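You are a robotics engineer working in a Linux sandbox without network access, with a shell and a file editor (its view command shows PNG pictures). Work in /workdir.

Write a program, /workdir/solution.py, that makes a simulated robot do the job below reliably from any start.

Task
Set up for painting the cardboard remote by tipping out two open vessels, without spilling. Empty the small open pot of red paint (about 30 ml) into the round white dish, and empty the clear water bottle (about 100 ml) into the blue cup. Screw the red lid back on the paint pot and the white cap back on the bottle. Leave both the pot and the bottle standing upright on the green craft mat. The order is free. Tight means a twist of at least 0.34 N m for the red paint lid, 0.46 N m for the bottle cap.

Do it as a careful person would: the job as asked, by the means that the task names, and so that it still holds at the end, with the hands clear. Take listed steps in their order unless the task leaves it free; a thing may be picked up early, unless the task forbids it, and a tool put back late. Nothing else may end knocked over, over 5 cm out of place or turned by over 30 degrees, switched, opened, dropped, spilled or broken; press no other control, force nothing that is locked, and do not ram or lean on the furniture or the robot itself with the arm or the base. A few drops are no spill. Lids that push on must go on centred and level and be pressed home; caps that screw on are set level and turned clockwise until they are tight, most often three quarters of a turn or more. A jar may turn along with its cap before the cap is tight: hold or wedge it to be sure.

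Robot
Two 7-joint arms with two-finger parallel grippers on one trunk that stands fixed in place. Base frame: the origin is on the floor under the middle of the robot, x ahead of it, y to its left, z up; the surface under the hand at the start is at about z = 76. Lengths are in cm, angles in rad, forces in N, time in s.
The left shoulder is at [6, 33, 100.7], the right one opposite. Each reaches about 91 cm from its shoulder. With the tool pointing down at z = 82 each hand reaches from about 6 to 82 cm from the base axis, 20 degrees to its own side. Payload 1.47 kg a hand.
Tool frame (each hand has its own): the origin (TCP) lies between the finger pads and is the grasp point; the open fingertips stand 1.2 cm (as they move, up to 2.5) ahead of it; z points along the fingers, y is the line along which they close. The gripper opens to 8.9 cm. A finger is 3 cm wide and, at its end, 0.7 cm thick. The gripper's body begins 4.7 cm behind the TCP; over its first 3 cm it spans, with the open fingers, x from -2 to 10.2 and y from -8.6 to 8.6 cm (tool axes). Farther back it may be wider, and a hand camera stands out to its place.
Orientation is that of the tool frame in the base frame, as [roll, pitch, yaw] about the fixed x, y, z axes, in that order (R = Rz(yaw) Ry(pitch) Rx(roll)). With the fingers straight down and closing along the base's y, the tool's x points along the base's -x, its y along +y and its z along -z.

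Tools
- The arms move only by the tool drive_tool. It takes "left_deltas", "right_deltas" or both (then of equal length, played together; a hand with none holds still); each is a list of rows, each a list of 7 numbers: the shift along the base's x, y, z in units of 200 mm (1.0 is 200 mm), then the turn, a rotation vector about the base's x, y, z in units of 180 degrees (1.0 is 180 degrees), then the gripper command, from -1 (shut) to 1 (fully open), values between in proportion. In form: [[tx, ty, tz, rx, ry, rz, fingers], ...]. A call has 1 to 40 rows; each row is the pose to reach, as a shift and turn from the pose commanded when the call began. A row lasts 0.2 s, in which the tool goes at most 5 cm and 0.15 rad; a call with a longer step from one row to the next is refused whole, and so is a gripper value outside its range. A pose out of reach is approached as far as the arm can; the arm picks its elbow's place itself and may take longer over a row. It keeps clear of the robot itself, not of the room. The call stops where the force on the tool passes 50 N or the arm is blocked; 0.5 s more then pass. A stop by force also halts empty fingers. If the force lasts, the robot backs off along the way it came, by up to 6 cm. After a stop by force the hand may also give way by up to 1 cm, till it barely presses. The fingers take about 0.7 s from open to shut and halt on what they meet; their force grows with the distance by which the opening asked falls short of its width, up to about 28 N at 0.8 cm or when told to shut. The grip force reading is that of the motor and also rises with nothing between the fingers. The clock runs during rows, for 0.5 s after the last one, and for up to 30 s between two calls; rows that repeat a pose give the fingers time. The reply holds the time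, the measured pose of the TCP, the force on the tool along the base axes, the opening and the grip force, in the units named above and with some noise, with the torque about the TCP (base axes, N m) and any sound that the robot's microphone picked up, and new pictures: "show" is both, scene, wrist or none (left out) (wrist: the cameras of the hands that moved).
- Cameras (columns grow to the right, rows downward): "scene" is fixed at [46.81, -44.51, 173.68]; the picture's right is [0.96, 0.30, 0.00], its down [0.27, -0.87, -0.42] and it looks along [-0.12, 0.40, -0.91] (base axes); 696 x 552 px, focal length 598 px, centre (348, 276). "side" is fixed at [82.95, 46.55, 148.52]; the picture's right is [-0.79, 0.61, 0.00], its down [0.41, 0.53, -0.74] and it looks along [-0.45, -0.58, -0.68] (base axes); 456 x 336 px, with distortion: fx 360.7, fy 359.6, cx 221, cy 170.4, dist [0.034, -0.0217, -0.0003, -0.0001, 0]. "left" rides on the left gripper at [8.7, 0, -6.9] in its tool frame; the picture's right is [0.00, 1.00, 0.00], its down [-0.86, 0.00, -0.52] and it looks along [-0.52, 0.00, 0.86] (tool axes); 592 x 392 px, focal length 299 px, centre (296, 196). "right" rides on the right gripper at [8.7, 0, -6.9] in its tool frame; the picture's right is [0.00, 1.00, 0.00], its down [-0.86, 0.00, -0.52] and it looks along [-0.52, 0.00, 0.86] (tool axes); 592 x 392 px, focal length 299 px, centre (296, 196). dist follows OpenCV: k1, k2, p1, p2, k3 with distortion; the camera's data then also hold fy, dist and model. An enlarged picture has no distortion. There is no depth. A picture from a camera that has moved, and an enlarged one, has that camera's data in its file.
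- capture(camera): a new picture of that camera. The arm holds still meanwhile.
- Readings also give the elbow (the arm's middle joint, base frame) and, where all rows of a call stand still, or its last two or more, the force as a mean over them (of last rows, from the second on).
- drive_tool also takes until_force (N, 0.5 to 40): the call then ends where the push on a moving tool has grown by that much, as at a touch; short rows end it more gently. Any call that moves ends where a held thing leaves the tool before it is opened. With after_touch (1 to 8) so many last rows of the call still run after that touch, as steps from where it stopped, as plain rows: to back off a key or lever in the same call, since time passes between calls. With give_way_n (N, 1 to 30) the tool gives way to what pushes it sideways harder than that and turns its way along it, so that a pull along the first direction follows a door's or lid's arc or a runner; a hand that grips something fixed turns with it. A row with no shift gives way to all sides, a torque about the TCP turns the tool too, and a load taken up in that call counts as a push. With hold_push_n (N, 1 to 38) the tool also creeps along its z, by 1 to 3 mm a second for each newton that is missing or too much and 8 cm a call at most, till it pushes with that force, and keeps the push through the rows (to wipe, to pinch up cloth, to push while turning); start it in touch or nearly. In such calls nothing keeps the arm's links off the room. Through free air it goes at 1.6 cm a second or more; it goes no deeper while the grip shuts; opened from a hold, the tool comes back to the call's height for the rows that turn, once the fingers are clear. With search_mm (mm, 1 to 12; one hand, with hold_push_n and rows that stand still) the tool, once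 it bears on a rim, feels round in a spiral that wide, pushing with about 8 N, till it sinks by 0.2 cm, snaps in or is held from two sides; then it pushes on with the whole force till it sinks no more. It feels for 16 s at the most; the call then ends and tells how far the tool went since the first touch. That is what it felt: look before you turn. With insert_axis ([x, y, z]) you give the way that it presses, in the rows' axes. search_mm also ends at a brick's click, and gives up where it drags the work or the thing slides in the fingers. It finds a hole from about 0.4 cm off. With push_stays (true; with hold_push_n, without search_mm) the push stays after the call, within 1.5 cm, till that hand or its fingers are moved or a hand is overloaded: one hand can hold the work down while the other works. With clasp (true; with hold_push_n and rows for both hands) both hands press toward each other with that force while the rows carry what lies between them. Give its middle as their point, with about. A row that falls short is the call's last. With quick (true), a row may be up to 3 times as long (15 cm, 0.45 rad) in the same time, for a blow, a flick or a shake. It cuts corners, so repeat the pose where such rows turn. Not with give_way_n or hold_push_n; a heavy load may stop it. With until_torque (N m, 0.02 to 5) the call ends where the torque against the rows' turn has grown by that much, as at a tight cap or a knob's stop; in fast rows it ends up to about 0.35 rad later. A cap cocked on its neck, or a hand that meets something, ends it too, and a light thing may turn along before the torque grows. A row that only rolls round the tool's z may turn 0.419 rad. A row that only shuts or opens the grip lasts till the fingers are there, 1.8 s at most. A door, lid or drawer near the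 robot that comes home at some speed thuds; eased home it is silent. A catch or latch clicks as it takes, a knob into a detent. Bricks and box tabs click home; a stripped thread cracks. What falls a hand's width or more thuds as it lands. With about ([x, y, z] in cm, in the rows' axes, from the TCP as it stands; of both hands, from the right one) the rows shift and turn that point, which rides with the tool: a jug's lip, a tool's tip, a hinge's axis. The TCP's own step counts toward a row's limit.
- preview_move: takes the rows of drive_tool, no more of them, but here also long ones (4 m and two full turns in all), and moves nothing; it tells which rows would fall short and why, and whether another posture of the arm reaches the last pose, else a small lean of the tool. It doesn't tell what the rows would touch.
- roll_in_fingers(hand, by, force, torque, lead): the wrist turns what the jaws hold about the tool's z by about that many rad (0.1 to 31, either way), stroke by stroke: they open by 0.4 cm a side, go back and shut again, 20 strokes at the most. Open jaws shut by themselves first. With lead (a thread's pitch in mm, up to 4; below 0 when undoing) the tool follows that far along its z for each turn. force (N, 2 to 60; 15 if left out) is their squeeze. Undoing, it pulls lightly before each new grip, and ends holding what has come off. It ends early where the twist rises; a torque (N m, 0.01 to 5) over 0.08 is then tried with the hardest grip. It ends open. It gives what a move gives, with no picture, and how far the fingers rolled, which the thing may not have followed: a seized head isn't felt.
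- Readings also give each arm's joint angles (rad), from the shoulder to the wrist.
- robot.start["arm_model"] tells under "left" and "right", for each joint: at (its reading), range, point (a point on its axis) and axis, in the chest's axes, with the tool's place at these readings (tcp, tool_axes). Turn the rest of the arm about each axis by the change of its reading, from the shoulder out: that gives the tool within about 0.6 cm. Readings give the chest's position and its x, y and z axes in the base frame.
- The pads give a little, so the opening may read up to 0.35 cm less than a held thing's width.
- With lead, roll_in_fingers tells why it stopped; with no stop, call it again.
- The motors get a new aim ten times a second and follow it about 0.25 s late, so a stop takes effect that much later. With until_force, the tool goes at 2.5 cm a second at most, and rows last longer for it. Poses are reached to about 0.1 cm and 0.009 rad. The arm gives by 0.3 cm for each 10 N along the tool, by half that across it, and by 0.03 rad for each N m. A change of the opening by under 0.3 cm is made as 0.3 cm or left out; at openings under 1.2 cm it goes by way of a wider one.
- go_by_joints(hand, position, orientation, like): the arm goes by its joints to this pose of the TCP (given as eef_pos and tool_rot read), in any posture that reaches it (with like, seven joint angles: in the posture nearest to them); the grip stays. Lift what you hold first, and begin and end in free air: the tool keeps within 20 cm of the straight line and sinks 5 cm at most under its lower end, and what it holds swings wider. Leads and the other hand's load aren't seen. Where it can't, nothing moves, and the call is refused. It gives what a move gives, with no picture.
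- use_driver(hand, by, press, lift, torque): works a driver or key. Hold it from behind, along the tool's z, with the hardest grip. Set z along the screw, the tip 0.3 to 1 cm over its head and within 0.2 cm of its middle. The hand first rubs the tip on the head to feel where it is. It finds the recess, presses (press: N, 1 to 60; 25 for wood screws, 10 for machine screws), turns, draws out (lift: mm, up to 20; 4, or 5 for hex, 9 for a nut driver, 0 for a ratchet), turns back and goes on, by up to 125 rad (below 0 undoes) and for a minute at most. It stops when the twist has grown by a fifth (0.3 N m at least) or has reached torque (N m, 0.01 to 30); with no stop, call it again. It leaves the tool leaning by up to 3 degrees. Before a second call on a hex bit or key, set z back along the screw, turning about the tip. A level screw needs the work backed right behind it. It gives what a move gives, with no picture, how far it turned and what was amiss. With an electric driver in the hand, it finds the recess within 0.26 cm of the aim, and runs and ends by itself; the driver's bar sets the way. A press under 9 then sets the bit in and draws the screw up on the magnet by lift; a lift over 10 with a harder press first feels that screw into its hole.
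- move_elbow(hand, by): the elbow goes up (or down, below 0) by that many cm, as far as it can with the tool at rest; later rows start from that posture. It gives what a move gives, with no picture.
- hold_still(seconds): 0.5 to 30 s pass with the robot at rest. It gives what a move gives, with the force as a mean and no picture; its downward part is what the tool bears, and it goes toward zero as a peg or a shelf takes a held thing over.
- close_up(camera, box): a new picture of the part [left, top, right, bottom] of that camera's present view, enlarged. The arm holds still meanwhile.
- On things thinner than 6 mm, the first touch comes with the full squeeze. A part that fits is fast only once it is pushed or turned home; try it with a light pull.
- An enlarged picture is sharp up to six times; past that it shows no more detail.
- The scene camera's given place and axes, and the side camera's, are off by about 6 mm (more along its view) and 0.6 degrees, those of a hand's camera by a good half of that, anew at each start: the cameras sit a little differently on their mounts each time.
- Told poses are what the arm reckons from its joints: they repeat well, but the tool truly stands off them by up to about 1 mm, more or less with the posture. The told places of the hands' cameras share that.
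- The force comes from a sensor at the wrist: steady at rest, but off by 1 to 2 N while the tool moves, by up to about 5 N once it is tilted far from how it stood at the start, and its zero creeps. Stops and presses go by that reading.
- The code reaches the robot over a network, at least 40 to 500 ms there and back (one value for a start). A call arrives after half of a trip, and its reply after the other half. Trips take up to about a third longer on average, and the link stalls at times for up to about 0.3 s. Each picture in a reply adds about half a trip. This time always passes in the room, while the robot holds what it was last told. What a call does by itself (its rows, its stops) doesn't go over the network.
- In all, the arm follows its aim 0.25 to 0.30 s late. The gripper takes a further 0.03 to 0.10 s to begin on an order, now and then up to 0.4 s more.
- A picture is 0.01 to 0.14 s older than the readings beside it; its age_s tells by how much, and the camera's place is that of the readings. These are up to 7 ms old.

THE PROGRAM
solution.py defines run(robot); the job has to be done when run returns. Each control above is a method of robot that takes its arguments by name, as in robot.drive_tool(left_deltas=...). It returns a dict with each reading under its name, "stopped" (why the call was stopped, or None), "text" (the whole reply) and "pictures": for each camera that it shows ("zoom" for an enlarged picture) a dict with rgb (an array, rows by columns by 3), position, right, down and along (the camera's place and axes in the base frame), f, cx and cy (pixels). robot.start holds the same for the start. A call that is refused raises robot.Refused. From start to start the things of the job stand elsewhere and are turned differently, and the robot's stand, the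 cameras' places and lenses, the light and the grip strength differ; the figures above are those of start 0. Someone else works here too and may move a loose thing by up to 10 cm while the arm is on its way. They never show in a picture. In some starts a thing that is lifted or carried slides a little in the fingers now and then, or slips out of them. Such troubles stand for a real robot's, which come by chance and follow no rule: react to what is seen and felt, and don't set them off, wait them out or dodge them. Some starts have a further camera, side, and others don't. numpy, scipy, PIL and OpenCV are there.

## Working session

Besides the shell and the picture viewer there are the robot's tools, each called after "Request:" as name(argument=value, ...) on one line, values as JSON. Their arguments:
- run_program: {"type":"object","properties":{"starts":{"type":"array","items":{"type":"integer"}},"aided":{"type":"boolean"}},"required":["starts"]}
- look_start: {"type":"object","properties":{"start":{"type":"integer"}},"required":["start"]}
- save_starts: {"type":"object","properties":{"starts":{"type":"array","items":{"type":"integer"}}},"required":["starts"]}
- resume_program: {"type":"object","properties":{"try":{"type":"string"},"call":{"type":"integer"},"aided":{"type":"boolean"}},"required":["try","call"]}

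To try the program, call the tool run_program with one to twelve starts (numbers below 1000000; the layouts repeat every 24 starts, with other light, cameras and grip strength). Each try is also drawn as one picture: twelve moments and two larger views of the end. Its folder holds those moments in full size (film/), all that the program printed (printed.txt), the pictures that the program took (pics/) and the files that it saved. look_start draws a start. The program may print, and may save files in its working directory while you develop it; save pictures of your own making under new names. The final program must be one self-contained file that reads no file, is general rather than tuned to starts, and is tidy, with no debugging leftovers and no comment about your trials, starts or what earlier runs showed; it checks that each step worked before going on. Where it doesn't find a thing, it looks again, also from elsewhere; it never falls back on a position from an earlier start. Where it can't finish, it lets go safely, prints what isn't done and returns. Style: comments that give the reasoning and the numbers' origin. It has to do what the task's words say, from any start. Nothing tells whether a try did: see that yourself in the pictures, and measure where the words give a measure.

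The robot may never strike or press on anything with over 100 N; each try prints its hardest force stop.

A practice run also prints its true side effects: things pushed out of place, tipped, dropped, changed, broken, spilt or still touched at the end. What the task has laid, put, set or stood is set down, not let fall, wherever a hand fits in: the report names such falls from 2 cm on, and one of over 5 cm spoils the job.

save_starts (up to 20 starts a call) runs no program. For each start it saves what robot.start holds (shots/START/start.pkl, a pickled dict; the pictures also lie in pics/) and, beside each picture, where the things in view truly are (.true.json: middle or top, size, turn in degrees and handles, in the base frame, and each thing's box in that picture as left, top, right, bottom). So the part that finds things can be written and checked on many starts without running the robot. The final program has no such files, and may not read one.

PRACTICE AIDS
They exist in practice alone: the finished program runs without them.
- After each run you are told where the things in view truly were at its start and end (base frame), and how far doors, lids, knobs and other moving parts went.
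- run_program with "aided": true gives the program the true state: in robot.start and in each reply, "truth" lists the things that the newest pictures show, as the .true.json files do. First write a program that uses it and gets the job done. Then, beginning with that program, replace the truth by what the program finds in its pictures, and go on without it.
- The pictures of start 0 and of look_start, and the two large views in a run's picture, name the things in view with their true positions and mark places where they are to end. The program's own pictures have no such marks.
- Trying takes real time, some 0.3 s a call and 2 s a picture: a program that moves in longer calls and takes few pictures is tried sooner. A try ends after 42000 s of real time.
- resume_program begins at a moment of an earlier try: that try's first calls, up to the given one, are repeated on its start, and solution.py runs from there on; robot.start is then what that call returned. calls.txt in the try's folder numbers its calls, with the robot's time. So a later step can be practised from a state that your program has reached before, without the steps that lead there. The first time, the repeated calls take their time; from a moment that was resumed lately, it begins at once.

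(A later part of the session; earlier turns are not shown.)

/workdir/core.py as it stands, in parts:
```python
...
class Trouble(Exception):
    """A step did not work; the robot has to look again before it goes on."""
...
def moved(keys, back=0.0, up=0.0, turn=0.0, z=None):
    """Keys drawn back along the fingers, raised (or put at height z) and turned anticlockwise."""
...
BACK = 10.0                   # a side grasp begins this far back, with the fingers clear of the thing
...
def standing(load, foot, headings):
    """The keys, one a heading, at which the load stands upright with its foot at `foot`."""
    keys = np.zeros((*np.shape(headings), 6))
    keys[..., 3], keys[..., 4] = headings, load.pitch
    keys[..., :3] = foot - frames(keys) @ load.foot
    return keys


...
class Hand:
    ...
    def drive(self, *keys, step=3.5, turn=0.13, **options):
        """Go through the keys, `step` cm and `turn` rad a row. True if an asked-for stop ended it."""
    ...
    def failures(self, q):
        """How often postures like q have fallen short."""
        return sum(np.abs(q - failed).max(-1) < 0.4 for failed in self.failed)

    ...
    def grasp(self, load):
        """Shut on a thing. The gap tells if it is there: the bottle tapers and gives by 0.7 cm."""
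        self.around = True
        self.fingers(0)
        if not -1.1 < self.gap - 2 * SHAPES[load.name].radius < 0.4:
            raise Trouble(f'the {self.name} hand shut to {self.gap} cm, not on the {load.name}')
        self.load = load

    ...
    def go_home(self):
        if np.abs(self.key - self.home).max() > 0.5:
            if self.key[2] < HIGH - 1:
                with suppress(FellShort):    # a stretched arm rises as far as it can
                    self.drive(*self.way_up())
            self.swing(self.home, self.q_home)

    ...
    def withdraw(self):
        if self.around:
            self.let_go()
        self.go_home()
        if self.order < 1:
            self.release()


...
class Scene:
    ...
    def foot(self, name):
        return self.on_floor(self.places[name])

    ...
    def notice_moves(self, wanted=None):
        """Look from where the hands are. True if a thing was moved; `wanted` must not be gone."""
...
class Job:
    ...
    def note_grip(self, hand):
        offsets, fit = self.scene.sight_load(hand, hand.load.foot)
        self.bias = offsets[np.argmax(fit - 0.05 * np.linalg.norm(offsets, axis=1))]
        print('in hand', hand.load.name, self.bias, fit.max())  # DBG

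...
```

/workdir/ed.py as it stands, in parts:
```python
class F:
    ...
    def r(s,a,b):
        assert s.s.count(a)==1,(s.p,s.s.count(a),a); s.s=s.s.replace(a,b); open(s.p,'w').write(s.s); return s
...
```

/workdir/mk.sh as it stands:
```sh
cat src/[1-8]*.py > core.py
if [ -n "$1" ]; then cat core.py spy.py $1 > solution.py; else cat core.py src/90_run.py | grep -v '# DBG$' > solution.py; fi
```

```bash
cd /workdir && cat src/50_plan* src/90_run*; cat ed.py; cat dbg.py; cat spy.py
```

```text
# ---------------------------------------------------------------------------------------------
# Planning

# grip, hold: how the pouring hand and the holding hand have the vessel. The box under a hand
#   reaches the table unless the low pot is taken at 37 degrees. At that pitch the camera is over
#   the mouth, so for tightening the pot is lifted (`lifts`) and held level.
# spout: where the liquid leaves, round the rim from the side that faces away from the hand; for
#   the pot that is clear of the fingers.
# flows, tilt: the tilts at which it may begin to run, and at which the shoulder has drained.
# short: how far short of the receiver's middle the lip stays at 80 and at 120 degrees of tilt,
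#   since water leaves in an arc.
# twist: what the task calls tight, in N m.
Vessel = namedtuple('Vessel', 'name cap receiver side grip hold lifts mouth spout flows tilt short twist')
POT = Vessel('pot', 'lid', 'dish', 'left', gripped('pot', 2.6, 0.3, 37 * DEG),
             gripped('pot', 1.9, 0.9, 5 * DEG), (4.8, 8, 11, 14), 1.9, 40 * DEG,
             50 * DEG, 140 * DEG, (0.6, 0.0), 0.34)
BOTTLE = Vessel('bottle', 'cap', 'cup', 'right', gripped('bottle', 8, 0.6, 8 * DEG),
                gripped('bottle', 7, 0.9, 8 * DEG), (0, 4, 9), 1.5, 76 * DEG,
                72 * DEG, 135 * DEG, (1.6, 0.6), 0.46)
# Caps are taken from above, with the fingertips 0.17 cm over their lower edge.
CAPS = {'lid': gripped('lid', 0, 2.5, DOWN), 'cap': gripped('cap', 0, 2.6, DOWN)}

LOOK = 9.5                    # from this far over a rim, the camera sees all of it past a held cap
TRAVEL = 99.5                 # a hand that points down clears the bottle at this height, cap and all
GOOD, USABLE = 0.8, 0.15      # marks of a plan; 1 is 2 cm of room and easy joints, 0 is none
# The arms' columns and the pole between them, as x, y, radius, top.
STAND = [(6, 33, 8, 107), (6, -33, 8, 107), (-2, 0, 5, 200)]
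# Postures from which the solver reaches the different ways to hold a hand level.
SEEDS = np.array([[swing, 0, elbow, 1.8, forearm, 1.2, -1] for swing in (-0.6, 0.4)
                  for elbow in (0, -0.8) for forearm in (-2, 0, 1, 2)])
Reach = namedtuple('Reach', 'mark key q_above q')


def post_distance(points, x, y, radius, top):
    beside = np.hypot(points[..., 0] - x, points[..., 1] - y) - radius
    return np.hypot(np.maximum(beside, 0), np.maximum(points[..., 2] - top, 0))


class Planner:
    """Tries many ways to make a move with one arm, and marks them."""

    def __init__(self, hand, scene, *without):
        self.hand, self.arm, self.scene = hand, hand.arm, scene
        self.posts = scene.posts(*without)
        self.other = scene.hands[OTHER[hand.name]].balls()

    def room(self, q, on_tool):
        """The least distance from the arm to anything, for each posture."""
        middles, radii = self.arm.balls(q, on_tool)
        height = middles[..., 2] - TABLE
        # Links keep 2.5 cm more off the table; fingers and loads may come right down to it.
        room = height - np.where(radii >= 4, radii + 2.5, np.minimum(radii, 1.3) - 3)
        clutter = lookup(self.scene.clutter, middles[..., :2])
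        room = np.minimum(room, np.hypot(clutter, np.maximum(height - 3.2, 0)) - radii + 0.5)
        for post in self.posts:
            room = np.minimum(room, post_distance(middles, *post) - radii)
        outer, size = middles[:, 9:], radii[9:]              # from the middle of the forearm on
        rooms = [room] + [post_distance(outer, *post) - size for post in STAND]
        rooms += [np.linalg.norm(outer - middles[:, [i]], axis=2) - size - radii[i] - 1 for i in (0, 1)]
        low, high = middles.min((0, 1)), middles.max((0, 1))
        for middle, radius in zip(*self.other):
            if np.linalg.norm(middle - np.clip(middle, low, high)) < radius + 9:
                # The two hands' small parts have to work within a centimetre of each other.
                grace = 1.7 * (np.minimum(radii, radius) < 2.5)
                rooms.append(np.linalg.norm(middles - middle, axis=2) - radii - radius + grace)
        return np.min([room.min(1) for room in rooms], 0)

    def mark(self, q, paths, on_tool):
        """The marks of paths that begin at q, and the postures along them."""
        postures, error = self.arm.follow(q, paths)
        marks = 1 - error / 0.02
        reached = marks > 0
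        if reached.any():
            flat = postures[reached].reshape(-1, 7)
            each = np.minimum(self.room(flat, on_tool) / 2, self.arm.ease(flat))
            marks[reached] = np.minimum(marks[reached], each.reshape(reached.sum(), -1).min(1))
        return marks, postures

    def side_grasps(self, load, foot, count):
        headings = -SIDE[self.hand.name] * np.arange(-60, 200, 10) * DEG
        return self.grasps(standing(load, foot, headings), count)

    def grasps(self, keys, count):
        """The best ways to swing above a thing, come down beside it and slide the fingers round it."""
        keys, seeds = pairs(keys, SEEDS)
        q, error = self.arm.solve(seeds, self.hand.above(keys))
        paths = route(self.hand.above(keys), (moved(keys, back=BACK), 6), (keys, 4))
        marks, postures = self.mark(q, paths, hand_balls(OPEN))
        marks = np.minimum(marks, 1 - error / 0.02) - 0.01 * np.abs(q - self.hand.q).sum(1)
        marks -= 0.3 * self.hand.failures(q)
        ranks = np.argsort(np.argsort(-marks.reshape(-1, len(SEEDS)))).ravel()
        best = np.flatnonzero(ranks < 4)
        # The robot refuses a swing that comes within about 2 cm of its other parts.
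        room = self.room(route(self.hand.q, (q[best], 10)).reshape(-1, 7), hand_balls(OPEN))
        marks = np.minimum(marks[best], (room.reshape(-1, 10).min(1) - 2) / 2.5)
        order = np.argsort(0.2 * ranks[best] - marks)[:count]     # many headings, not many postures
        return [Reach(marks[i], keys[j], q[j], postures[j, -1]) for i, j in zip(order, best[order])]

    def arrival(self, q, starts, ends):
        """The postures after going straight from `starts` to `ends`."""
        return self.arm.follow(q, route(starts, (ends, 8)))[0][:, -1]

    def carry(self, load, q, start, end):
        """The mark and the path of the best way to carry a load; its last two keys lower it.

        What slips should fall little, so the load stays low and goes round what is in the way,
        though not toward the table's edge. Failing that, it goes over the dish, cup or bottle.
        """
        raised, bends, gone, turned = (a.reshape(-1, 1) for a in np.meshgrid(
            [0, 3, 8.5, 17], [-20, -12, -6, 0, 6, 12, 20], [0.1, 0.5], [0, 0.5, 1]))
        z = standing(load, (TABLE + 2.5) * UP, 0)[2] + raised[:, 0]
        first, last = (moved([key] * len(z), z=np.maximum(key[2], z)) for key in (start, end))
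        via = first + (last - first) * np.hstack([gone] * 3 + [turned] * 3)
        via[:, :3] += bends * np.cross(UP, unit((end - start)[:3] + 1e-9))
        via[:, 0] = np.maximum(via[:, 0], min(start[0], end[0]))
        paths = route(start, (first, 1), (via, 8), (last, 8), (end, 2))
        costs = 0.025 * raised + 0.003 * np.abs(bends) + 0.02 * np.abs(gone - turned)
        marks = self.mark(q, paths, laden_hand(load))[0] * (1 - costs[:, 0])
        return marks.max(), paths[np.argmax(marks)]

    def best_carry(self, load, q, starts, ends, hopes, costs):
        """The mark, number and path of the best of many carries; `hopes` mark what goes with each."""
        best = -np.inf, None, None
        for n in np.argsort(costs - hopes)[:12]:
            if hopes[n] - costs[n] < best[0] + 0.08:
                break
            mark, path = self.carry(load, q[n], starts[n], ends[n])
            if min(mark, hopes[n]) - costs[n] > best[0]:
                best = min(mark, hopes[n]) - costs[n], n, path
        return best

    def delivery(self, foot):
        """The mark and the path to stand the hand's load at `foot`, so that the hand gets out again."""
        hand, turns = self.hand, np.arange(-130, 131, 10) * DEG
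        ends = standing(hand.load, foot, hand.key[3] + turns)
        way_out = route(ends, (ends, 1), (moved(ends, back=BACK), 4), (hand.above(ends), 5))
        gap = OPEN if hand.load.pitch < DOWN else hand.gap + 1.6
        hopes = self.mark(self.arrival(hand.q, hand.key, ends), way_out, hand_balls(gap))[0]
        return self.best_carry(hand.load, [hand.q] * len(ends), [hand.key] * len(ends), ends,
                               hopes, 0.02 * np.abs(turns))[::2]

    def tippings(self, vessel, load):
        """Paths that tip the vessel about its lip over the receiver, and how far the liquid falls."""
        headings, sides = pairs(-SIDE[self.hand.name] * np.arange(-20, 175, 15) * DEG, np.array([-1, 1]))
        tilts = np.linspace(1e-3, vessel.tilt, 19)[:, None]
        axis = upright_axis(load.pitch)
        spout = np.cos(vessel.spout) * upright_axis(load.pitch - DOWN) + [0, np.sin(vessel.spout), 0]
        up = np.cos(tilts) * axis - np.sin(tilts) * spout
        keys = np.zeros((len(headings), len(tilts), 6))
        keys[..., 3], keys[..., 4] = headings[:, None], np.arcsin(-up[:, 2])
        keys[..., 5] = sides[:, None] * np.arctan2(-up[:, 1], up[:, 0])
        tools = frames(keys)
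        out = unit(tools @ axis * [1, 1, 0])
        lip = (tools @ (load.foot + SHAPES[vessel.name].height * axis)
               + vessel.mouth * (out * np.cos(tilts) - UP * np.sin(tilts)))
        shape, foot = SHAPES[vessel.receiver], self.scene.foot(vessel.receiver)
        rim = foot + shape.height * UP
        # The vessel begins beside the receiver, where it can stay low and hides nothing.
        short = np.interp(tilts, [0, vessel.flows - 10 * DEG, 80 * DEG, 120 * DEG],
                          [shape.radius + 6, vessel.short[0], *vessel.short])
        keys[..., :3] = rim + 1.5 * UP - short * out - lip
        # Raise each key till hand and vessel clear the table, the receiver and its neighbours.
        balls = laden_hand(load)
        middles, radii = keys[..., None, :3] + balls[:, :3] @ tools.swapaxes(-1, -2), balls[:, 3]
        needed = TABLE + radii + np.where(radii >= 4, 4.6, 1.3) + 0 * middles[..., 2]
        close = np.interp(tilts, [0, 30 * DEG], [2.2, 1.0])
        tops = [(np.hypot(middles[..., 0] - x, middles[..., 1] - y) - radius, top, margin)
                for x, y, radius, top, margin in [(*rim[:2], shape.radius, rim[2], close)]
                + [(*post, 2.2) for post in self.posts]]
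        for beside, top, margin in tops + [(lookup(self.scene.clutter, middles[..., :2]), TABLE + 3.2, 1.7)]:
            over = (radii + margin) ** 2 - np.maximum(beside, 0) ** 2
            needed = np.maximum(needed, (over > 0) * (top + np.sqrt(np.abs(over))))
        z = keys[..., 2] + np.maximum((needed - middles[..., 2]).max(-1), 0)
        steps = np.arange(len(tilts))
        keys[..., 2] = (z[:, None] - 1.2 * np.abs(steps[:, None] - steps)).max(-1)    # no jerks
        flowing = tilts[:, 0] > vessel.flows
        return keys, (keys[..., 2] + lip[..., 2] - rim[2])[:, flowing].max(1)

    def pour(self, vessel, load, reaches):
        """The best pair of a grasp and a tipping: its mark, the grasp, the carry and the tipping."""
        close = Planner(self.hand, self.scene, vessel.name, vessel.receiver)
        tippings, falls = close.tippings(vessel, load)
        i, j = pairs(np.arange(len(reaches)), np.arange(len(tippings)))
        marks, starts, _, q = (np.array(column)[i] for column in zip(*reaches))
        ends = tippings[j, 0]
        hopes = close.mark(self.arrival(q, starts, ends), tippings[j, ::2], laden_hand(load))[0]
        costs = 0.03 * (falls[j] - falls.min()) + 0.03 * np.abs(starts[:, 3] - ends[:, 3])
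        # Receivers stand near the table's edge; a vessel that slips on that side would be lost.
        costs += 0.015 * np.maximum(0, self.scene.places[vessel.receiver][0] - ends[:, 0])
        mark, n, path = self.best_carry(load, q, starts, ends, np.minimum(marks, hopes), costs)
        return mark, reaches[i[n]], path, tippings[j[n]]

    def wound_back(self, keys):
        """Keys of a hand that points down, turned as far anticlockwise as its last joint allows."""
        q = self.arrival(self.hand.q, self.hand.key, keys)[0, 6]
        clockwise = self.arm.axes[6] @ self.arm.tool[:, 2] > 0
        return moved(keys, turn=(q - self.arm.low[6] if clockwise else self.arm.high[6] - q) - 0.25)

    def top_grasp(self, load, foot, gap):
        """The mark, two opposite looks at a thing, and the turn for which its grasp has room."""
        headings, heights, turns = (a.ravel() for a in np.meshgrid(
            np.arange(-165, 166, 15) * DEG, [5, 12, 20], [np.pi / 2, 0]))
        inward = -np.copysign(1, headings)
        grasps = standing(load, foot, headings)
        second = moved(grasps, z=np.minimum(grasps[:, 2] + heights, TRAVEL))
        first = moved(second, turn=inward * np.pi)
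        paths = route(self.hand.key, (moved(first, z=TRAVEL), 8), (first, 3), (second, 10),
                      (grasps, 4), (moved(grasps, turn=inward * turns), 5))
        marks = self.mark(self.hand.q, paths, hand_balls(gap))[0] - 0.01 * heights
        best = np.argmax(marks + 0.2 * turns - 0.01 * np.abs(first[:, 3] - self.hand.key[3]))
        return marks[best], first[best], second[best], (inward * turns)[best]


def plan_take(vessel, hand, scene, full):
    """The mark and the reach for taking a vessel; a full one so that it can be tipped out."""
    planner = Planner(hand, scene, vessel.name)
    reaches = planner.side_grasps(vessel.grip, scene.foot(vessel.name), 24)
    return planner.pour(vessel, vessel.grip, reaches)[:2] if full else (reaches[0].mark, reaches[0])


def capping_spot(vessel, hand, scene):
    """The way to a place on the mat where the hand can stand the vessel and both can close it.

    Places on the vessel's own side and near the robot come first, which leaves room for the other.
    """
    top, holder = scene.hands[vessel.side], scene.hands[OTHER[vessel.side]]
    spots = GRID[::2, ::2][scene.mat[::2, ::2] > SHAPES[vessel.name].radius + 1.2]
    if not len(spots):
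        raise Trouble('the mat was not found')
    # The capping hand comes down and makes a whole turn; its last joint's limits are left out here.
    planner = Planner(top, scene, vessel.name)
    low = standing(CAPS[vessel.cap], scene.on_floor(spots) + (SHAPES[vessel.name].height - 1.3) * UP,
                   np.zeros(len(spots)))
    circle = arc_points([(8.7, -6.9, ALL), (6.3, -5.8, ALL)])[:, :3]
    turning = np.vstack([hand_balls(6), np.column_stack([circle, np.full(len(circle), 2)])])
    if hand is not top:
        planner.other = ([], [])
    high = moved(low, z=max(TRAVEL, TABLE + MAT + RIMS[vessel.name][0][1] + LOOK))
    marks, postures = planner.mark(top.q_home, route(top.home, (high, 8), (low, 4)), turning)
    liking = 0.01 * SIDE[vessel.side] * spots[:, 1] - 0.006 * spots[:, 0]
    if vessel.cap in scene.places:           # the hand will need room round the cap, too
        liking += 0.04 * np.minimum(np.linalg.norm(spots - scene.places[vessel.cap], axis=1), 15)
    if {'cap', 'lid'} <= set(scene.places):  # the other hand may reach no more than its own corner
        corner = spots[np.argmin(np.linalg.norm(spots - holder.arm.points[0, :2], axis=1))]
        liking += 0.04 * np.minimum(np.linalg.norm(spots - corner, axis=1), 14)
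    liking -= liking.max()
    best = -np.inf, None
    for _ in range(14):
        i = np.argmax(marks + liking)
        if marks[i] + liking[i] < best[0] + 0.15 or marks[i] <= 0:
            break
        carried, path = Planner(hand, scene).delivery(scene.on_floor(spots[i]))
        mark = min(marks[i], carried, plan_hold(vessel, holder, scene, low[i], postures[i, -1])[0])
        print('plan spot', spots[i], marks[i], carried, mark)  # DBG
        if mark > 0 and mark + liking[i] > best[0]:
            best = mark + liking[i], path
        marks[np.linalg.norm(spots - spots[i], axis=1) < 2 + 3 * (1 - max(mark, 0))] = 0
    if best[1] is None:
        raise Trouble(f'there is no room on the mat to close the {vessel.name}')
    return best[1]


def plan_hold(vessel, holder, scene, top_key, top_q):
    """The mark, the lift and the holder's reach for a vessel whose cap is gripped at `top_key`."""
    top, planner = scene.hands[vessel.side], Planner(holder, scene, vessel.name, vessel.cap)
    best = -np.inf, None, None
    for lift in vessel.lifts:
        q, error = top.arm.solve(top_q, moved(top_key, up=lift)[None], 12)
        if error[0] > 0.01 or best[0] > GOOD - 0.15:
            break
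        # The capping hand's camera will face away from the holder, so only its core counts.
        core = np.array([ball for ball in hand_balls(5) if ball[3] > 2.2])
        middles, radii = top.arm.balls(q, core)
        planner.other = middles[0], radii
        reach = planner.side_grasps(vessel.hold, scene.on_floor(top_key[:2]) + lift * UP, 1)[0]
        mark = reach.mark - 0.02 * (lift - vessel.lifts[0])
        if mark > best[0]:
            best = mark, lift, reach
    return best


def run(robot):
    job = Job(robot)
    job.work()
    undone = job.undone(POT, BOTTLE)
    print(f'Not done: {"; ".join(undone)}.' if undone else 'All done.')
class F:
    def __init__(s,n): s.p='src/'+n+'.py'; s.s=open(s.p).read()
    def r(s,a,b):
        assert s.s.count(a)==1,(s.p,s.s.count(a),a); s.s=s.s.replace(a,b); open(s.p,'w').write(s.s); return s
    def between(s,a,b,new):
        assert s.s.count(a)==1,(s.p,s.s.count(a),a)
        i=s.s.index(a); j=s.s.index(b,i) if b else len(s.s); s.s=s.s[:i]+new+s.s[j:]; open(s.p,'w').write(s.s); return s
def run(robot):
    job=Job(Spy(robot))
    job.work(); print('undone',job.undone(POT,BOTTLE),{k:int(v) for k,v in TM.items()},'cpu',int(time.process_time()))
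import sys,time
np.set_printoptions(precision=2,suppress=True,linewidth=220)
NAMES={'pot':'red paint pot','lid':'red paint lid','dish':'mixing dish','bottle':'water bottle','cap':'bottle cap','cup':'brush water cup','mat':'green craft mat'}
LOG=open('log.txt','w'); N=[0]; TM={}; T0=time.time()
def print(*a):
    LOG.write('#%d %ds '%(N[0],time.time()-T0)+' '.join(('%.2f'%x if isinstance(x,(float,np.floating)) else str(x)) for x in a)+'\n'); LOG.flush()
class Spy:
    def __init__(s,r):
        s.r=r; s.start=r.start; s.Refused=r.Refused; s.prev={}; s.T={}; s.note(r.start)
    def note(s,rep):
        for t in rep.get('truth',[]):
            k=[k for k in NAMES if NAMES[k]==t['name'] and 'centre' in t]
            if not k: continue
            k=k[0]; s.T[k]=t; c=np.array(t['centre']); st=('world',c,t['tilt'])
            for h in ('left','right'):
                p,R=np.array(rep[h+'_eef_pos']),Rotation.from_euler('xyz',rep[h+'_tool_rot']).as_matrix()
                if rep[h+'_grasp_force']>10 and np.linalg.norm(c-p)<3.5: st=(h,R.T@(c-p),t['tilt'])
            o=s.prev.get(k)
            if o is None or o[0]!=st[0] or np.linalg.norm(o[1]-st[1])>.25:
                if o is not None: print('   true',k,o[0],o[1],'->',st[0],st[1],'tilt',st[2],'yaw',t['yaw'])
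                s.prev[k]=st
    def __getattr__(s,name):
        def f(**k):
            t=time.time(); rep=getattr(s.r,name)(**k); N[0]+=1; TM[name]=TM.get(name,0)+time.time()-t
            if 'left_eef_pos' in rep: s.note(rep)
            if rep['stopped'] and 'as was asked' not in rep['stopped']: print('   STOP',rep['stopped'])
            for l in rep['text'].splitlines():
                if 'sound' in l or 'hear' in l: print('  ',l)
            return rep
        return f
def watch(cls,name,show):
    f=getattr(cls,name)
    def g(self,*a,**k):
        r=f(self,*a,**k); show(self,r,*a); return r
    setattr(cls,name,g)
def errs(sc):
    T=sc.link.robot.T
    return ' '.join('%s %.1f'%(k,np.linalg.norm(p-T[k]['centre'][:2])) if k in T else '%s %s'%(k,p.round(1)) for k,p in sc.places.items())
watch(Scene,'survey',lambda s,r:print('survey',errs(s),'mat area',int((s.mat>0).sum()*CELL**2),'real',int(time.time()-T0)))
watch(Scene,'notice_moves',lambda s,r,w=None:print('changed',w,r,errs(s)) if r else 0)
watch(Planner,'pour',lambda s,r,*a:print('plan pour',r[0],'heads',r[1].key[3]/DEG,r[3][0,3]/DEG))
watch(Planner,'top_grasp',lambda s,r,*a:print('plan top',r[0],r[1]))

_pl=Hand._play
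def _play(self,*a):
    try: return _pl(self,*a)
    except Trouble as t:
        if isinstance(t,FellShort): print('   SHORT',self.q,self.position,a[0][-1],self.reading('contact_force'),[l for l in self.link.now['text'].splitlines() if ':' not in l[:22]][:3])
        raise
Hand._play=_play
watch(Job,'deliver',lambda s,r,h,p:print('plan delivered at z',p[8,2],'to',p[-1]))
```

```bash
cd /workdir && cat src/20_vision*
```

```text
# ---------------------------------------------------------------------------------------------
# Seeing

# All six things are round, so their outlines are `arcs` (radius, height, span) and a `wall`, a
# profile of (radius, height). Spans count from the direction away from the camera. `colour` has to
# show on the arcs `tints`. `usual` is the fit of a thing in plain view, lowest for the lettered
# pot and the clear bottle. The sizes are the things' own.
ALL, FAR, NEAR = (-np.pi, np.pi), (-1.5, 1.5), (np.pi - 1.3, np.pi + 1.3)
Shape = namedtuple('Shape', 'radius height arcs wall colour tints usual axis', defaults=[UP])
POT_WALL = [(2.6, 0.3), (2.6, 3.5)]
BOTTLE_WALL = [(3.2, 0.3), (3.2, 7.5), (2.8, 10), (1.7, 14)]
SHAPES = {
    'cup': Shape(4.0, 8.5, [(3.9, 8.5, ALL), (3.3, 0, NEAR)], [(3.3, 0.3), (3.95, 8)],
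                 'blue', [(3.8, 7.3, FAR), (3.9, 8.2, NEAR)], 0.55),
    'dish': Shape(4.25, 3.0, [(3.95, 3, ALL), (4.2, 3, ALL)], [],
                  'pale', [(4.05, 3, ALL)], 0.55),
    'pot': Shape(2.6, 5.4, [(1.84, 5.4, ALL), (2.1, 5.4, FAR), (2.1, 4.5, NEAR), (2.6, 0, NEAR)],
                 POT_WALL, 'red', [(2.4, 4.2, NEAR)], 0.33),
    'lid': Shape(2.35, 1.2, [(2.35, 1.2, FAR), (2.35, 0, NEAR)], [],
                 'red', [(1.7, 1.2, ALL)], 0.75),
    'bottle': Shape(3.2, 16.8, [(1.85, 14.8, ALL), (1.6, 16.8, ALL), (3.2, 0, NEAR)],
                    BOTTLE_WALL, 'pale', [(1.8, 14.8, NEAR)], 0.38),
    'cap': Shape(1.9, 1.6, [(1.85, 1.6, ALL), (1.9, 0, NEAR)], [],
                 'pale', [(1.2, 1.6, ALL)], 0.62),
    'shut pot': Shape(2.6, 5.8, [(2.35, 5.8, FAR), (2.6, 3.7, NEAR), (2.6, 0, NEAR)],
                      POT_WALL, 'red', [(1.7, 5.8, ALL)], 0.45),
    'shut bottle': Shape(3.2, 17.15, [(1.85, 17.1, ALL), (1.95, 14.8, NEAR), (3.2, 0, NEAR)],
                         BOTTLE_WALL, 'pale', [(1.2, 17.1, ALL)], 0.33),
}
# The crisp arcs by which a close-up places a thing to a tenth of a millimetre.
RIMS = {'pot': [(1.84, 5.4, ALL), (2.11, 5.4, FAR)],
        'lid': [(2.345, 1.2, FAR), (2.36, 0, NEAR)],
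        'bottle': [(1.66, 14.9, ALL), (1.95, 14.9, FAR), (1.95, 14.7, NEAR), (1.67, 14.64, FAR)],
        'cap': [(1.87, 1.6, ALL), (1.9, 0, NEAR)]}
# What a hand's camera sees of its load. It looks into the pot, whose rim is the lightest ring.
HELD = {name: SHAPES[name]._replace(arcs=arcs, wall=[], usual=1) for name, arcs in RIMS.items()}
HELD['pot'] = HELD['pot']._replace(arcs=[(1.84, 5.4, ALL), (2.11, 5.4, ALL)],
                                   colour='lightest', tints=[(1.98, 5.4, ALL)])
# A vessel on its side, open or shut. Of the bottle little more than collar and label shows then.
LYING = {'pot': SHAPES['pot']._replace(arcs=[(2.6, 0, NEAR), (2.4, 4, NEAR), (2.15, 4.5, NEAR),
                                             (2.1, 5.4, NEAR)],
                                       wall=[(2.6, 0.2), (2.6, 3.7), (2.1, 4.5), (2.1, 5.4)],
                                       colour='pale', tints=[(2, 1, ALL), (2, 2.8, ALL)], usual=0.3),
         'bottle': SHAPES['bottle']._replace(arcs=[(1.85, 14.8, ALL), (3.1, 0, ALL), (3.2, 5.5, NEAR),
                                                   (2.8, 10, NEAR)],
                                             tints=[(2.2, 6.5, ALL), (2, 9, ALL)], usual=0.3)}

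CELL = 0.4                    # the step of the grid on which things are sought, over the reach
GRID = np.stack(np.meshgrid(np.arange(16, 86, CELL), np.arange(-64, 56, CELL), indexing='ij'), -1)


def lookup(chart, xy):
    """The values of a chart over GRID at the places xy."""
    index = np.clip(np.rint((xy - GRID[0, 0]) / CELL), 0, np.array(chart.shape) - 1).astype(int)
    return chart[index[..., 0], index[..., 1]]


def at_height(xy, z):
    return np.concatenate([xy, np.broadcast_to(z, xy.shape[:-1])[..., None]], -1)


def square(reach, step):
    """A grid of offsets out to `reach` on every side."""
    steps = np.arange(-reach, reach + step / 2, step)
    return np.stack(np.meshgrid(steps, steps, indexing='ij'), -1)


def arc_points(arcs, spacing=0.3):
    """Points on arcs and their tangents; x points away from the camera, z up."""
    rows = []
    for radius, height, (first, last) in arcs:
        a = np.arange(first + spacing / 2, last, spacing)
        rows.append(np.stack([radius * np.cos(a), radius * np.sin(a), height + 0 * a,
                              -np.sin(a), np.cos(a), 0 * a], 1))
    return np.vstack(rows)


def outline(shape):
    rows = list(arc_points(shape.arcs))
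    for (r0, h0), (r1, h1) in zip(shape.wall, shape.wall[1:]):
        slope = (r1 - r0) / (h1 - h0)
        rows += [(0, s * (r0 + slope * (h - h0)), h, 0, s * slope, 1)
                 for h in np.arange(h0, h1, 0.8) for s in (-1, 1)]
    return np.array(rows)


class View:
    """One picture, with its edges, its colours and the part that the robot does not hide."""

    def __init__(self, picture, white=None, fixed=False):
        self.picture, self.fixed = picture, fixed
        self.eye = np.array(picture['position'], float)
        self.axes = np.array([picture['right'], picture['down'], picture['along']], float)
        self.log = np.log(cv2.GaussianBlur(picture['rgb'].astype(np.float32), (0, 0), 0.7) + 15)
        self.clear = np.ones(self.log.shape[:2], np.float32)
        if white is not None:
            self.log -= white

    def project(self, points):
        p = self.picture
        x, y, depth = np.moveaxis((points - self.eye) @ self.axes.T, -1, 0)
        x, y = np.clip(np.array([x, y]) / np.maximum(depth, 1e-3), -2, 2)
        if 'dist' in p:       # the tangential terms move a point by less than a pixel
            k1, k2, _, _, k3 = p['dist']
            r2 = np.minimum(x * x + y * y, 1)
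            x, y = np.array([x, y]) * (1 + r2 * (k1 + r2 * (k2 + r2 * k3)))
        return np.stack([p['cx'] + p['f'] * x, p['cy'] + p.get('fy', p['f']) * y], -1) - 0.5

    @staticmethod
    def sample(layer, pixels):
        """A layer at a two-dimensional array of pixels; 0 outside the picture."""
        return cv2.remap(layer, pixels.astype(np.float32), None, cv2.INTER_LINEAR)

    def hide_balls(self, middles, radii):
        depths = (middles - self.eye) @ self.axes[2]
        for pixel, depth, radius in zip(self.project(middles), depths, radii):
            if depth > radius:
                size = int(self.picture['f'] * (radius + 0.5) / depth)
                cv2.circle(self.clear, tuple(int(c) for c in pixel), size, 0, -1)

    def hide_solid(self, corners):
        cv2.fillConvexPoly(self.clear, cv2.convexHull(self.project(corners).astype(np.int32)), 0)

    def colour(self, name):
        """How surely each pixel has that colour (0 to 1), measured against the white table."""
        r, g, b = np.moveaxis(self.log, -1, 0)
        chroma = self.log.max(-1) - self.log.min(-1)
        margin = {'red': np.minimum(r - g, r - b) - 0.35, 'blue': b - r - 0.25,
                  'green': np.minimum(g - r - 0.2, g - b),
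                  'pale': np.minimum(0.25 - chroma, g + 0.65),
                  'lightest': g - cv2.dilate(g, np.ones((9, 9))) + 0.35}[name]
        return np.clip(0.5 + margin / 0.2, 0, 1)

    @cached_property
    def edges(self):
        """Each pixel's edge direction as a doubled angle, so that its sign does not matter.

        The length saturates from about 1.5 % of contrast a pixel on: the faint outline of a clear
        bottle then counts nearly as much as a strong one, while grain does not. Dividing by the
        surroundings' contrast too plays down soft shadows and busy patterns.
        """
        gx, gy = cv2.Sobel(self.log, -1, 1, 0) / 8, cv2.Sobel(self.log, -1, 0, 1) / 8
        power = (gx * gx + gy * gy).mean(-1)
        power = 0.5 * power + 1.2 * cv2.GaussianBlur(power, (0, 0), 3.5) + 0.015 ** 2
        return np.dstack([(gy * gy - gx * gx).mean(-1) / power, -2 * (gx * gy).mean(-1) / power])

    def match(self, shape, feet):
        """For a thing standing at each of `feet`: how well it fits (1 is usual), how much shows."""
        across = unit(np.cross(shape.axis, feet - self.eye) + 1e-6)
        away = np.cross(across, shape.axis)
        layer = np.dstack([self.edges, self.colour(shape.colour), self.clear])
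        layer *= self.clear[..., None]

        def pixels(x, y, z):
            return self.project(feet + x * away + y * across + z * shape.axis)

        rows = outline(shape)
        fit = seen = tint = 0
        for row in rows:
            here = pixels(*row[:3])
            tx, ty = np.moveaxis(unit(pixels(*(row[:3] + 0.05 * row[3:])) - here + 1e-9), -1, 0)
            found = self.sample(layer, here)
            fit = fit + found[..., 0] * (tx * tx - ty * ty) + found[..., 1] * 2 * tx * ty
            seen = seen + found[..., 3]
        for row in arc_points(shape.tints, 0.6):
            tint = tint + self.sample(layer, pixels(*row[:3]))[..., 2:]
        tint = np.minimum(1, 0.15 + 1.3 * (tint[..., 0] + 0.1) / (tint[..., 1] + 0.2))
        return tint * fit / (seen + 1) / shape.usual, seen / len(rows)

    def fit_rims(self, name, foot, reach=1.7, growth=0.16):
        """Lay a thing's rims on the edges, within `reach` of `foot` and `growth` of their size.

        Returns the foot, the apparent size (over 1: nearer than thought) and the fit (0 to 1).
        """
        away = unit((foot - self.eye) * [1, 1, 0])
        rows = arc_points(RIMS[name], 0.07)
        radii = np.hypot(rows[:, 0], rows[:, 1])
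        spokes = (rows[:, :1] * away + rows[:, 1:2] * np.cross(UP, away)) / radii[:, None]
        along = np.arange(0, 5, 0.01)
        pixels = self.project(foot + rows[:, None, 2:3] * UP + along[:, None] * spokes[:, None])
        profile = self.sample(self.log, pixels)
        inside = self.sample(cv2.erode(self.clear, np.ones((15, 15)), borderValue=0), pixels)
        best = np.array([0.0, 0.0, 1.0])
        for span, scales, step, blur in ((reach, growth, 0.05, 4), (0.07, 0.025, 0.007, 2.5)):
            edge = np.linalg.norm(ndimage.gaussian_filter1d(profile, blur, 1, 1), axis=-1) * inside
            edge /= ndimage.maximum_filter1d(edge, 41, 1) + 0.004
            steps = np.arange(-span, span + step / 2, step)
            tries = best + np.stack(np.meshgrid(steps, steps, np.arange(-scales, scales, step / 2)),
                                    -1).reshape(-1, 3)
            fit = 0
            for spoke, radius, strength in zip(spokes, radii, edge):
                outward, aside = tries[:, :2] @ spoke[:2], tries[:, :2] @ [-spoke[1], spoke[0]]
                crossing = outward + np.sqrt(np.maximum((radius * tries[:, 2]) ** 2 - aside ** 2, 0))
                fit = fit + np.interp(crossing, along, strength) / len(rows)
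            best = tries[np.argmax(fit)]
        return foot + best * [1, 1, 0], best[2], fit.max()

    def hollow(self, name, foot):
        """Whether a cap is upturned: its far wall is then 0.5 darker than rim or floor, else 0.05."""
        radius, height = SHAPES[name][:2]
        spokes = toward(np.arctan2(*(foot - self.eye)[1::-1]) + np.linspace(-1, 1, 20))
        rings = foot + height * UP + radius * np.arange(0, 1.09, 0.04)[:, None, None] * spokes
        light = self.sample(self.log, self.project(rings))[..., 0].mean(1)
        return min(light[:24].max(), light[18:].max()) - light[18] > 0.25


def evidence(views, shape, feet):
    """How well all views together bear out a thing standing at each of `feet`, and their weight.

    A view counts by the part of the outline that it shows. The cameras' mounts are off, which
    at the table makes about 1.2 cm for the fixed ones and 0.4 cm for those on the hands, so each
    view may take its best fit from that far round.
    """
    total, weight = 0, 0.3
    for view in views:
        fit, seen = view.match(shape, feet)
        share = seen ** 2 * (0.5 if view.fixed else 1)
        total = total + share * ndimage.maximum_filter(fit * (seen > 0.35), 7 if view.fixed else 3)
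        weight = weight + share
    return total / weight, weight


def discovery(views, shape, feet):
    """Evidence in a wide search, where something far off may well fit from a single side."""
    fit, weight = evidence(views, shape, feet)
    return fit * np.minimum(1, 1.2 * weight / (weight + 0.7))


def pinpoint(views, shape, foot):
    """A found thing's place by the hands' cameras, and its weight; nearer views weigh more."""
    feet = foot + at_height(square(0.8, 0.1), 0.0)
    total, weight = foot * 1e-7, 1e-7
    for view in views:
        if not view.fixed:
            fit, seen = view.match(shape, feet)
            best = np.unravel_index(np.argmax(fit * seen), fit.shape)
            share = (max(fit[best] * seen[best] - 0.4, 0) / np.linalg.norm(foot - view.eye)) ** 2
            total, weight = total + share * feet[best], weight + share
    return total[:2] / weight, weight


def peak(fit, xy):
    return xy[np.unravel_index(np.argmax(ndimage.uniform_filter(fit, 3) + fit), fit.shape)]
```

```bash
cd /workdir && cat > tmp/e30.py <<'EOF'
from ed import F
f=F('60_job')
f.r("""            if not scene.notice_moves(vessel.name):
                hand.drive(moved(reach.key, back=BACK))
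                if not scene.notice_moves(vessel.name):
                    key = standing(vessel.grip, scene.foot(vessel.name), reach.key[3])
                    hand.drive(moved(key, back=BACK - 2), key, step=1.5)
                    hand.grasp(vessel.grip)
                    self.note_grip(hand)
                    return hand
            hand.go_home()
        raise Trouble(f'the {vessel.name} does not stay in place')
""","""            if self.close_in(hand, vessel, reach.key[3]):
                hand.grasp(vessel.grip)
                self.note_grip(hand)
                return hand
            hand.withdraw()
        raise Trouble(f'the {vessel.name} does not stay in place')

    def close_in(self, hand, vessel, heading):
        \"\"\"Bring the open fingers round a vessel. False if a thing was moved meanwhile.

        A vessel tips at under 1 N, less than the wrist feels, so a look precedes each leg.
        \"\"\"
        for back, step in ((BACK, 3.5), (6, 1.5), (0, 1.5)):
            if self.scene.notice_moves(vessel.name):
                return False
            hand.around = back < BACK
            hand.drive(moved(standing(vessel.grip, self.scene.foot(vessel.name), heading), back=back),
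                       step=step)
        return True
""")
f.r("fit - 0.05 * np.linalg.norm(offsets, axis=1))]","fit - 0.15 * (offsets ** 2).sum(1))]")
f.r("""            hand.drive(moved(key, up=-1.6), step=0.06, until_force=2.5)
""","""            if not hand.drive(moved(key, up=-1.6), step=0.06, until_force=2.5):
                return False                 # the vessel is gone
""")
f.r("""        holder.drive(reach.key, step=1.5)
""","""        holder.around = True
        holder.drive(reach.key, step=1.5)
""")
f.r("len(twists) > 40","len(twists) > 70")
g=F('30_rig')
g.r("np.abs(q - failed).max(-1) < 0.4","np.abs(q - failed)[..., :4].max(-1) < 0.6")
F('50_plan').r("0.3 * self.hand.failures(q)","0.5 * self.hand.failures(q)")
EOF
python tmp/e30.py 2>&1 || PYTHONPATH=. python tmp/e30.py; grep -h "in hand" runs/029_*/log.txt | awk 'NF<12' | head -70; grep -n "failures" src/*
```

```text
#31 143s in hand pot [ 0.18  0.   -0.43] 0.69
#37 168s in hand pot [-0.05  0.08 -0.06] 0.64 0.64
#57 1372s in hand pot [-0.05  0.08 -0.06] 0.57 0.57
#83 1481s in hand lid [ 0.16  0.08 -0.08] 0.91
#98 1540s in hand lid [ 0.08 -0.08 -0.08] 0.81 0.78
#176 1999s in hand bottle [0.55 0.64 0.49] 0.58
#182 2027s in hand bottle [ 0.05  0.   -0.25] 0.69 0.65
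#199 2497s in hand bottle [-0.02  0.   -0.16] 0.60 0.57
#227 2648s in hand cap [-0.24  0.72 -0.4 ] 0.41
#242 2708s in hand cap [-0.   -0.16  3.68] 0.39 0.28
#31 141s in hand pot [-0.45  0.   -0.06] 0.66
#37 164s in hand pot [0. 0. 0.] 0.67 0.67
#57 1376s in hand pot [-0.08  0.    0.16] 0.59 0.59
#112 1649s in hand lid [-0.4   0.    0.16] 0.89
#127 1706s in hand lid [ 0.08  0.   -0.08] 0.75 0.75
#184 2048s in hand bottle [0.17 0.24 0.62] 0.73
#190 2074s in hand bottle [-0.01  0.   -0.08] 0.67 0.67
#207 2567s in hand bottle [-0.02  0.   -0.16] 0.66 0.64
#233 2681s in hand cap [-0.24  0.24  0.24] 0.39
#248 2740s in hand cap [ 0.    0.   -0.08] 0.58 0.58
#31 147s in hand pot [ 0.14 -0.16 -0.21] 0.70
#37 173s in hand pot [0. 0. 0.] 0.67 0.67
#57 1362s in hand pot [ 0.02  0.   -0.11] 0.60 0.60
#83 1504s in hand lid [ 0.   -0.16 -0.08] 0.90
#98 1564s in hand lid [ 0.16  0.   -0.08] 0.73 0.72
#181 2078s in hand bottle [ 0.35 -0.16  0.76] 0.66
#187 2103s in hand bottle [0.01 0.   0.08] 0.63 0.63
#204 2639s in hand bottle [0.01 0.08 0.08] 0.67 0.67
#230 2736s in hand cap [-0.16 -0.16  0.24] 0.44
#245 2795s in hand cap [ 0.08  0.   -0.16] 0.51 0.50
#31 146s in hand pot [-0.59  0.    0.55] 0.71
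#37 173s in hand pot [-0.06  0.    0.05] 0.68 0.68
#57 1350s in hand pot [-0.13  0.    0.1 ] 0.62 0.62
#83 1469s in hand lid [-0.56  0.08  0.8 ] 0.84
#208 2097s in hand bottle [ 0.03 -0.16  1.37] 0.62
#214 2132s in hand bottle [0.   0.16 0.  ] 0.64 0.59
#231 2624s in hand bottle [ 0.02  0.08 -0.41] 0.65 0.52
#257 2729s in hand cap [-0.08 -0.08  0.24] 0.46
#272 2787s in hand cap [-0.08 -0.08 -0.16] 0.51 0.32
#31 159s in hand pot [ 0.13  0.   -0.1 ] 0.73
#37 187s in hand pot [-0.05  0.08 -0.06] 0.82 0.82
#119 1654s in hand bottle [0.39 0.   0.51] 0.64
#125 1681s in hand bottle [-0.01  0.   -0.08] 0.61 0.61
#142 2030s in hand bottle [-0.01  0.08 -0.08] 0.56 0.56
#168 2149s in hand cap [0.08 0.   0.  ] 0.38
#183 2230s in hand cap [-0.08  0.08 -0.24] 0.52 0.30
#224 2498s in hand cap [-1.36  0.08 -0.8 ] 0.34
#239 2574s in hand cap [0.48 0.   2.16] 0.42 0.20
#277 2806s in hand pot [-0.19  0.08  0.14] 0.71
#283 2847s in hand pot [ 0.06  0.   -0.05] 0.59 0.59
#303 3131s in hand pot [0. 0. 0.] 0.59 0.59
#359 3435s in hand lid [-0.48  0.08  0.  ] 0.91
#374 3494s in hand lid [0. 0. 0.] 0.81 0.81
#423 3817s in hand cap [-0.48  0.16  0.4 ] 0.49
#438 3872s in hand cap [ 0.4  -0.16 -0.32] 0.51 0.34
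#31 159s in hand pot [-0.81  0.16  0.51] 0.70
#37 185s in hand pot [0. 0. 0.] 0.67 0.67
#57 1378s in hand pot [0. 0. 0.] 0.63 0.63
#84 1534s in hand lid [-0.56  0.24  0.96] 0.83
#137 1778s in hand lid [-0.56  0.24  0.96] 0.87
#196 2180s in hand bottle [-0.37  0.08  1.42] 0.61
#202 2209s in hand bottle [-0.01 -0.16 -0.08] 0.63 0.56
#252 2892s in hand bottle [-0.37  0.    1.42] 0.62
#258 2919s in hand bottle [ 0.05  0.08 -0.25] 0.56 0.53
#284 3121s in hand bottle [-0.01  0.   -0.08] 0.54 0.54
#310 3223s in hand cap [-0.64  0.08  0.56] 0.43
#325 3287s in hand cap [-0.08 -0.08 -0.08] 0.55 0.53
#31 152s in hand pot [-0.14  0.   -0.19] 0.70
#37 180s in hand pot [0. 0. 0.] 0.59 0.59
#57 1370s in hand pot [-0.02 -0.08  0.11] 0.56 0.56
src/30_rig.py:130:    def failures(self, q):
src/50_plan.py:90:        marks -= 0.5 * self.hand.failures(q)
src/60_job.py:83:        if hand.failures(hand.posture) > 1:
```

```bash
cd /workdir && python - <<'EOF'
from ed import F
F('60_job').r("fit - 0.15 * (offsets ** 2).sum(1))]","fit - 0.06 * (offsets ** 2).sum(1))]")
EOF
cat par.sh; time sh par.sh fake.py $(seq 0 11) 2>&1 | tail -15
```

```text
export OMP_NUM_THREADS=1 OPENBLAS_NUM_THREADS=1; sh mk.sh; f=$1; shift
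echo "$@" | tr ' ' '\n' | xargs -P2 -n3 python $f | sort -n
0 FAIL pot l 0.91 h-59/-115 z81/0.91 dz81 !! the lid does not go onto the pot. dz85 !! the lid does not go onto the pot. dz85 bottle r 0.89 h70/145 z87/0.90 dz90 !! the cap does not go onto the bottle. dz94 !! the cap does not go onto th 42s/1466
1 FAIL pot l 0.70 h-100/-100 z84/0.77 dz84 !! the lid does not go onto the pot. dz85 !! the lid does not go onto the pot. dz85 bottle r 0.91 h110/160 z87/0.96 dz87 !! the cap does not go onto the bottle. dz94 !! the cap does not go onto  27s/1495
2 FAIL pot l 0.94 h-90/-130 z81/0.94 dz81 !! the lid does not go onto the pot. dz85 !! the lid does not go onto the pot. dz85 bottle r 0.91 h90/160 z87/0.95 dz90 !! the cap does not go onto the bottle. dz94 !! the cap does not go onto th 29s/1480
3 FAIL pot l 0.95 h-59/-130 z81/0.96 dz84 top 0.95 t0 !! the lid does not go onto the pot. dz85 top 0.95 t0 !! the lid does not go onto the pot. dz85 bottle r 0.90 h59/160 z87/0.91 dz87 !! the cap does not go onto the bottle. dz97 !! the 32s/1508
4 FAIL pot l 0.96 h-70/-130 z81/0.97 dz81 !! the lid does not go onto the pot. dz85 !! the lid does not go onto the pot. dz85 bottle r 0.71 h40/160 z95/0.71 !! there is no room on the mat to close the bottle. dz87 dz87 !! the cap does no 28s/1395
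5 FAIL pot l 0.94 h-119/-145 z82/0.99 dz84 !! the lid does not go onto the pot. dz85 !! the lid does not go onto the pot. dz85 bottle r 0.90 h80/160 z87/0.95 dz87 !! the cap does not go onto the bottle. dz94 top 0.88 t0 !! the cap does n 38s/1529
6 FAIL pot l 0.72 h50/20 z82/0.80 dz84 !! the lid does not go onto the pot. dz85 !! the lid does not go onto the pot. dz85 bottle r -0.03 h110/160 bottle l 0.83 h-110/-160 z90/0.83 dz87 !! the cap does not go onto the bottle. dz94 !! the 29s/1472
7 FAIL pot l 0.94 h-90/-145 z81/0.96 dz84 !! the lid does not go onto the pot. dz87 !! the lid does not go onto the pot. dz87 bottle r 0.92 h50/160 z87/0.93 dz90 !! the cap does not go onto the bottle. dz94 !! the cap does not go onto th 23s/1500
8 FAIL pot l 0.80 h10/-10 z81/0.83 dz81 !! the lid does not go onto the pot. dz85 !! the lid does not go onto the pot. dz85 bottle r 0.92 h70/160 z87/0.94 dz90 !! the cap does not go onto the bottle. dz94 !! the cap does not go onto the  22s/1469
9 FAIL pot l 0.86 h-80/-130 z81/0.87 dz90 !! the lid does not go onto the pot. dz85 !! the lid does not go onto the pot. dz85 bottle r 0.93 h140/160 z87/0.98 dz87 !! the cap does not go onto the bottle. dz94 !! the cap does not go onto t 29s/1497
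10 FAIL pot l 0.85 h-70/-145 z82/0.86 dz82 !! the lid does not go onto the pot. dz85 !! the lid does not go onto the pot. dz85 bottle r 0.93 h150/160 z87/0.99 dz87 !! the cap does not go onto the bottle. dz94 !! the cap does not go onto t 26s/1487
11 FAIL pot l 0.97 h-90/-130 z81/0.98 dz84 !! the lid does not go onto the pot. dz85 !! the lid does not go onto the pot. dz85 bottle r 0.91 h40/160 z87/0.93 dz87 !! the cap does not go onto the bottle. dz94 !! the cap does not go onto th 26s/1486
real	3m0.127s
user	5m44.510s
sys	0m5.246s
```

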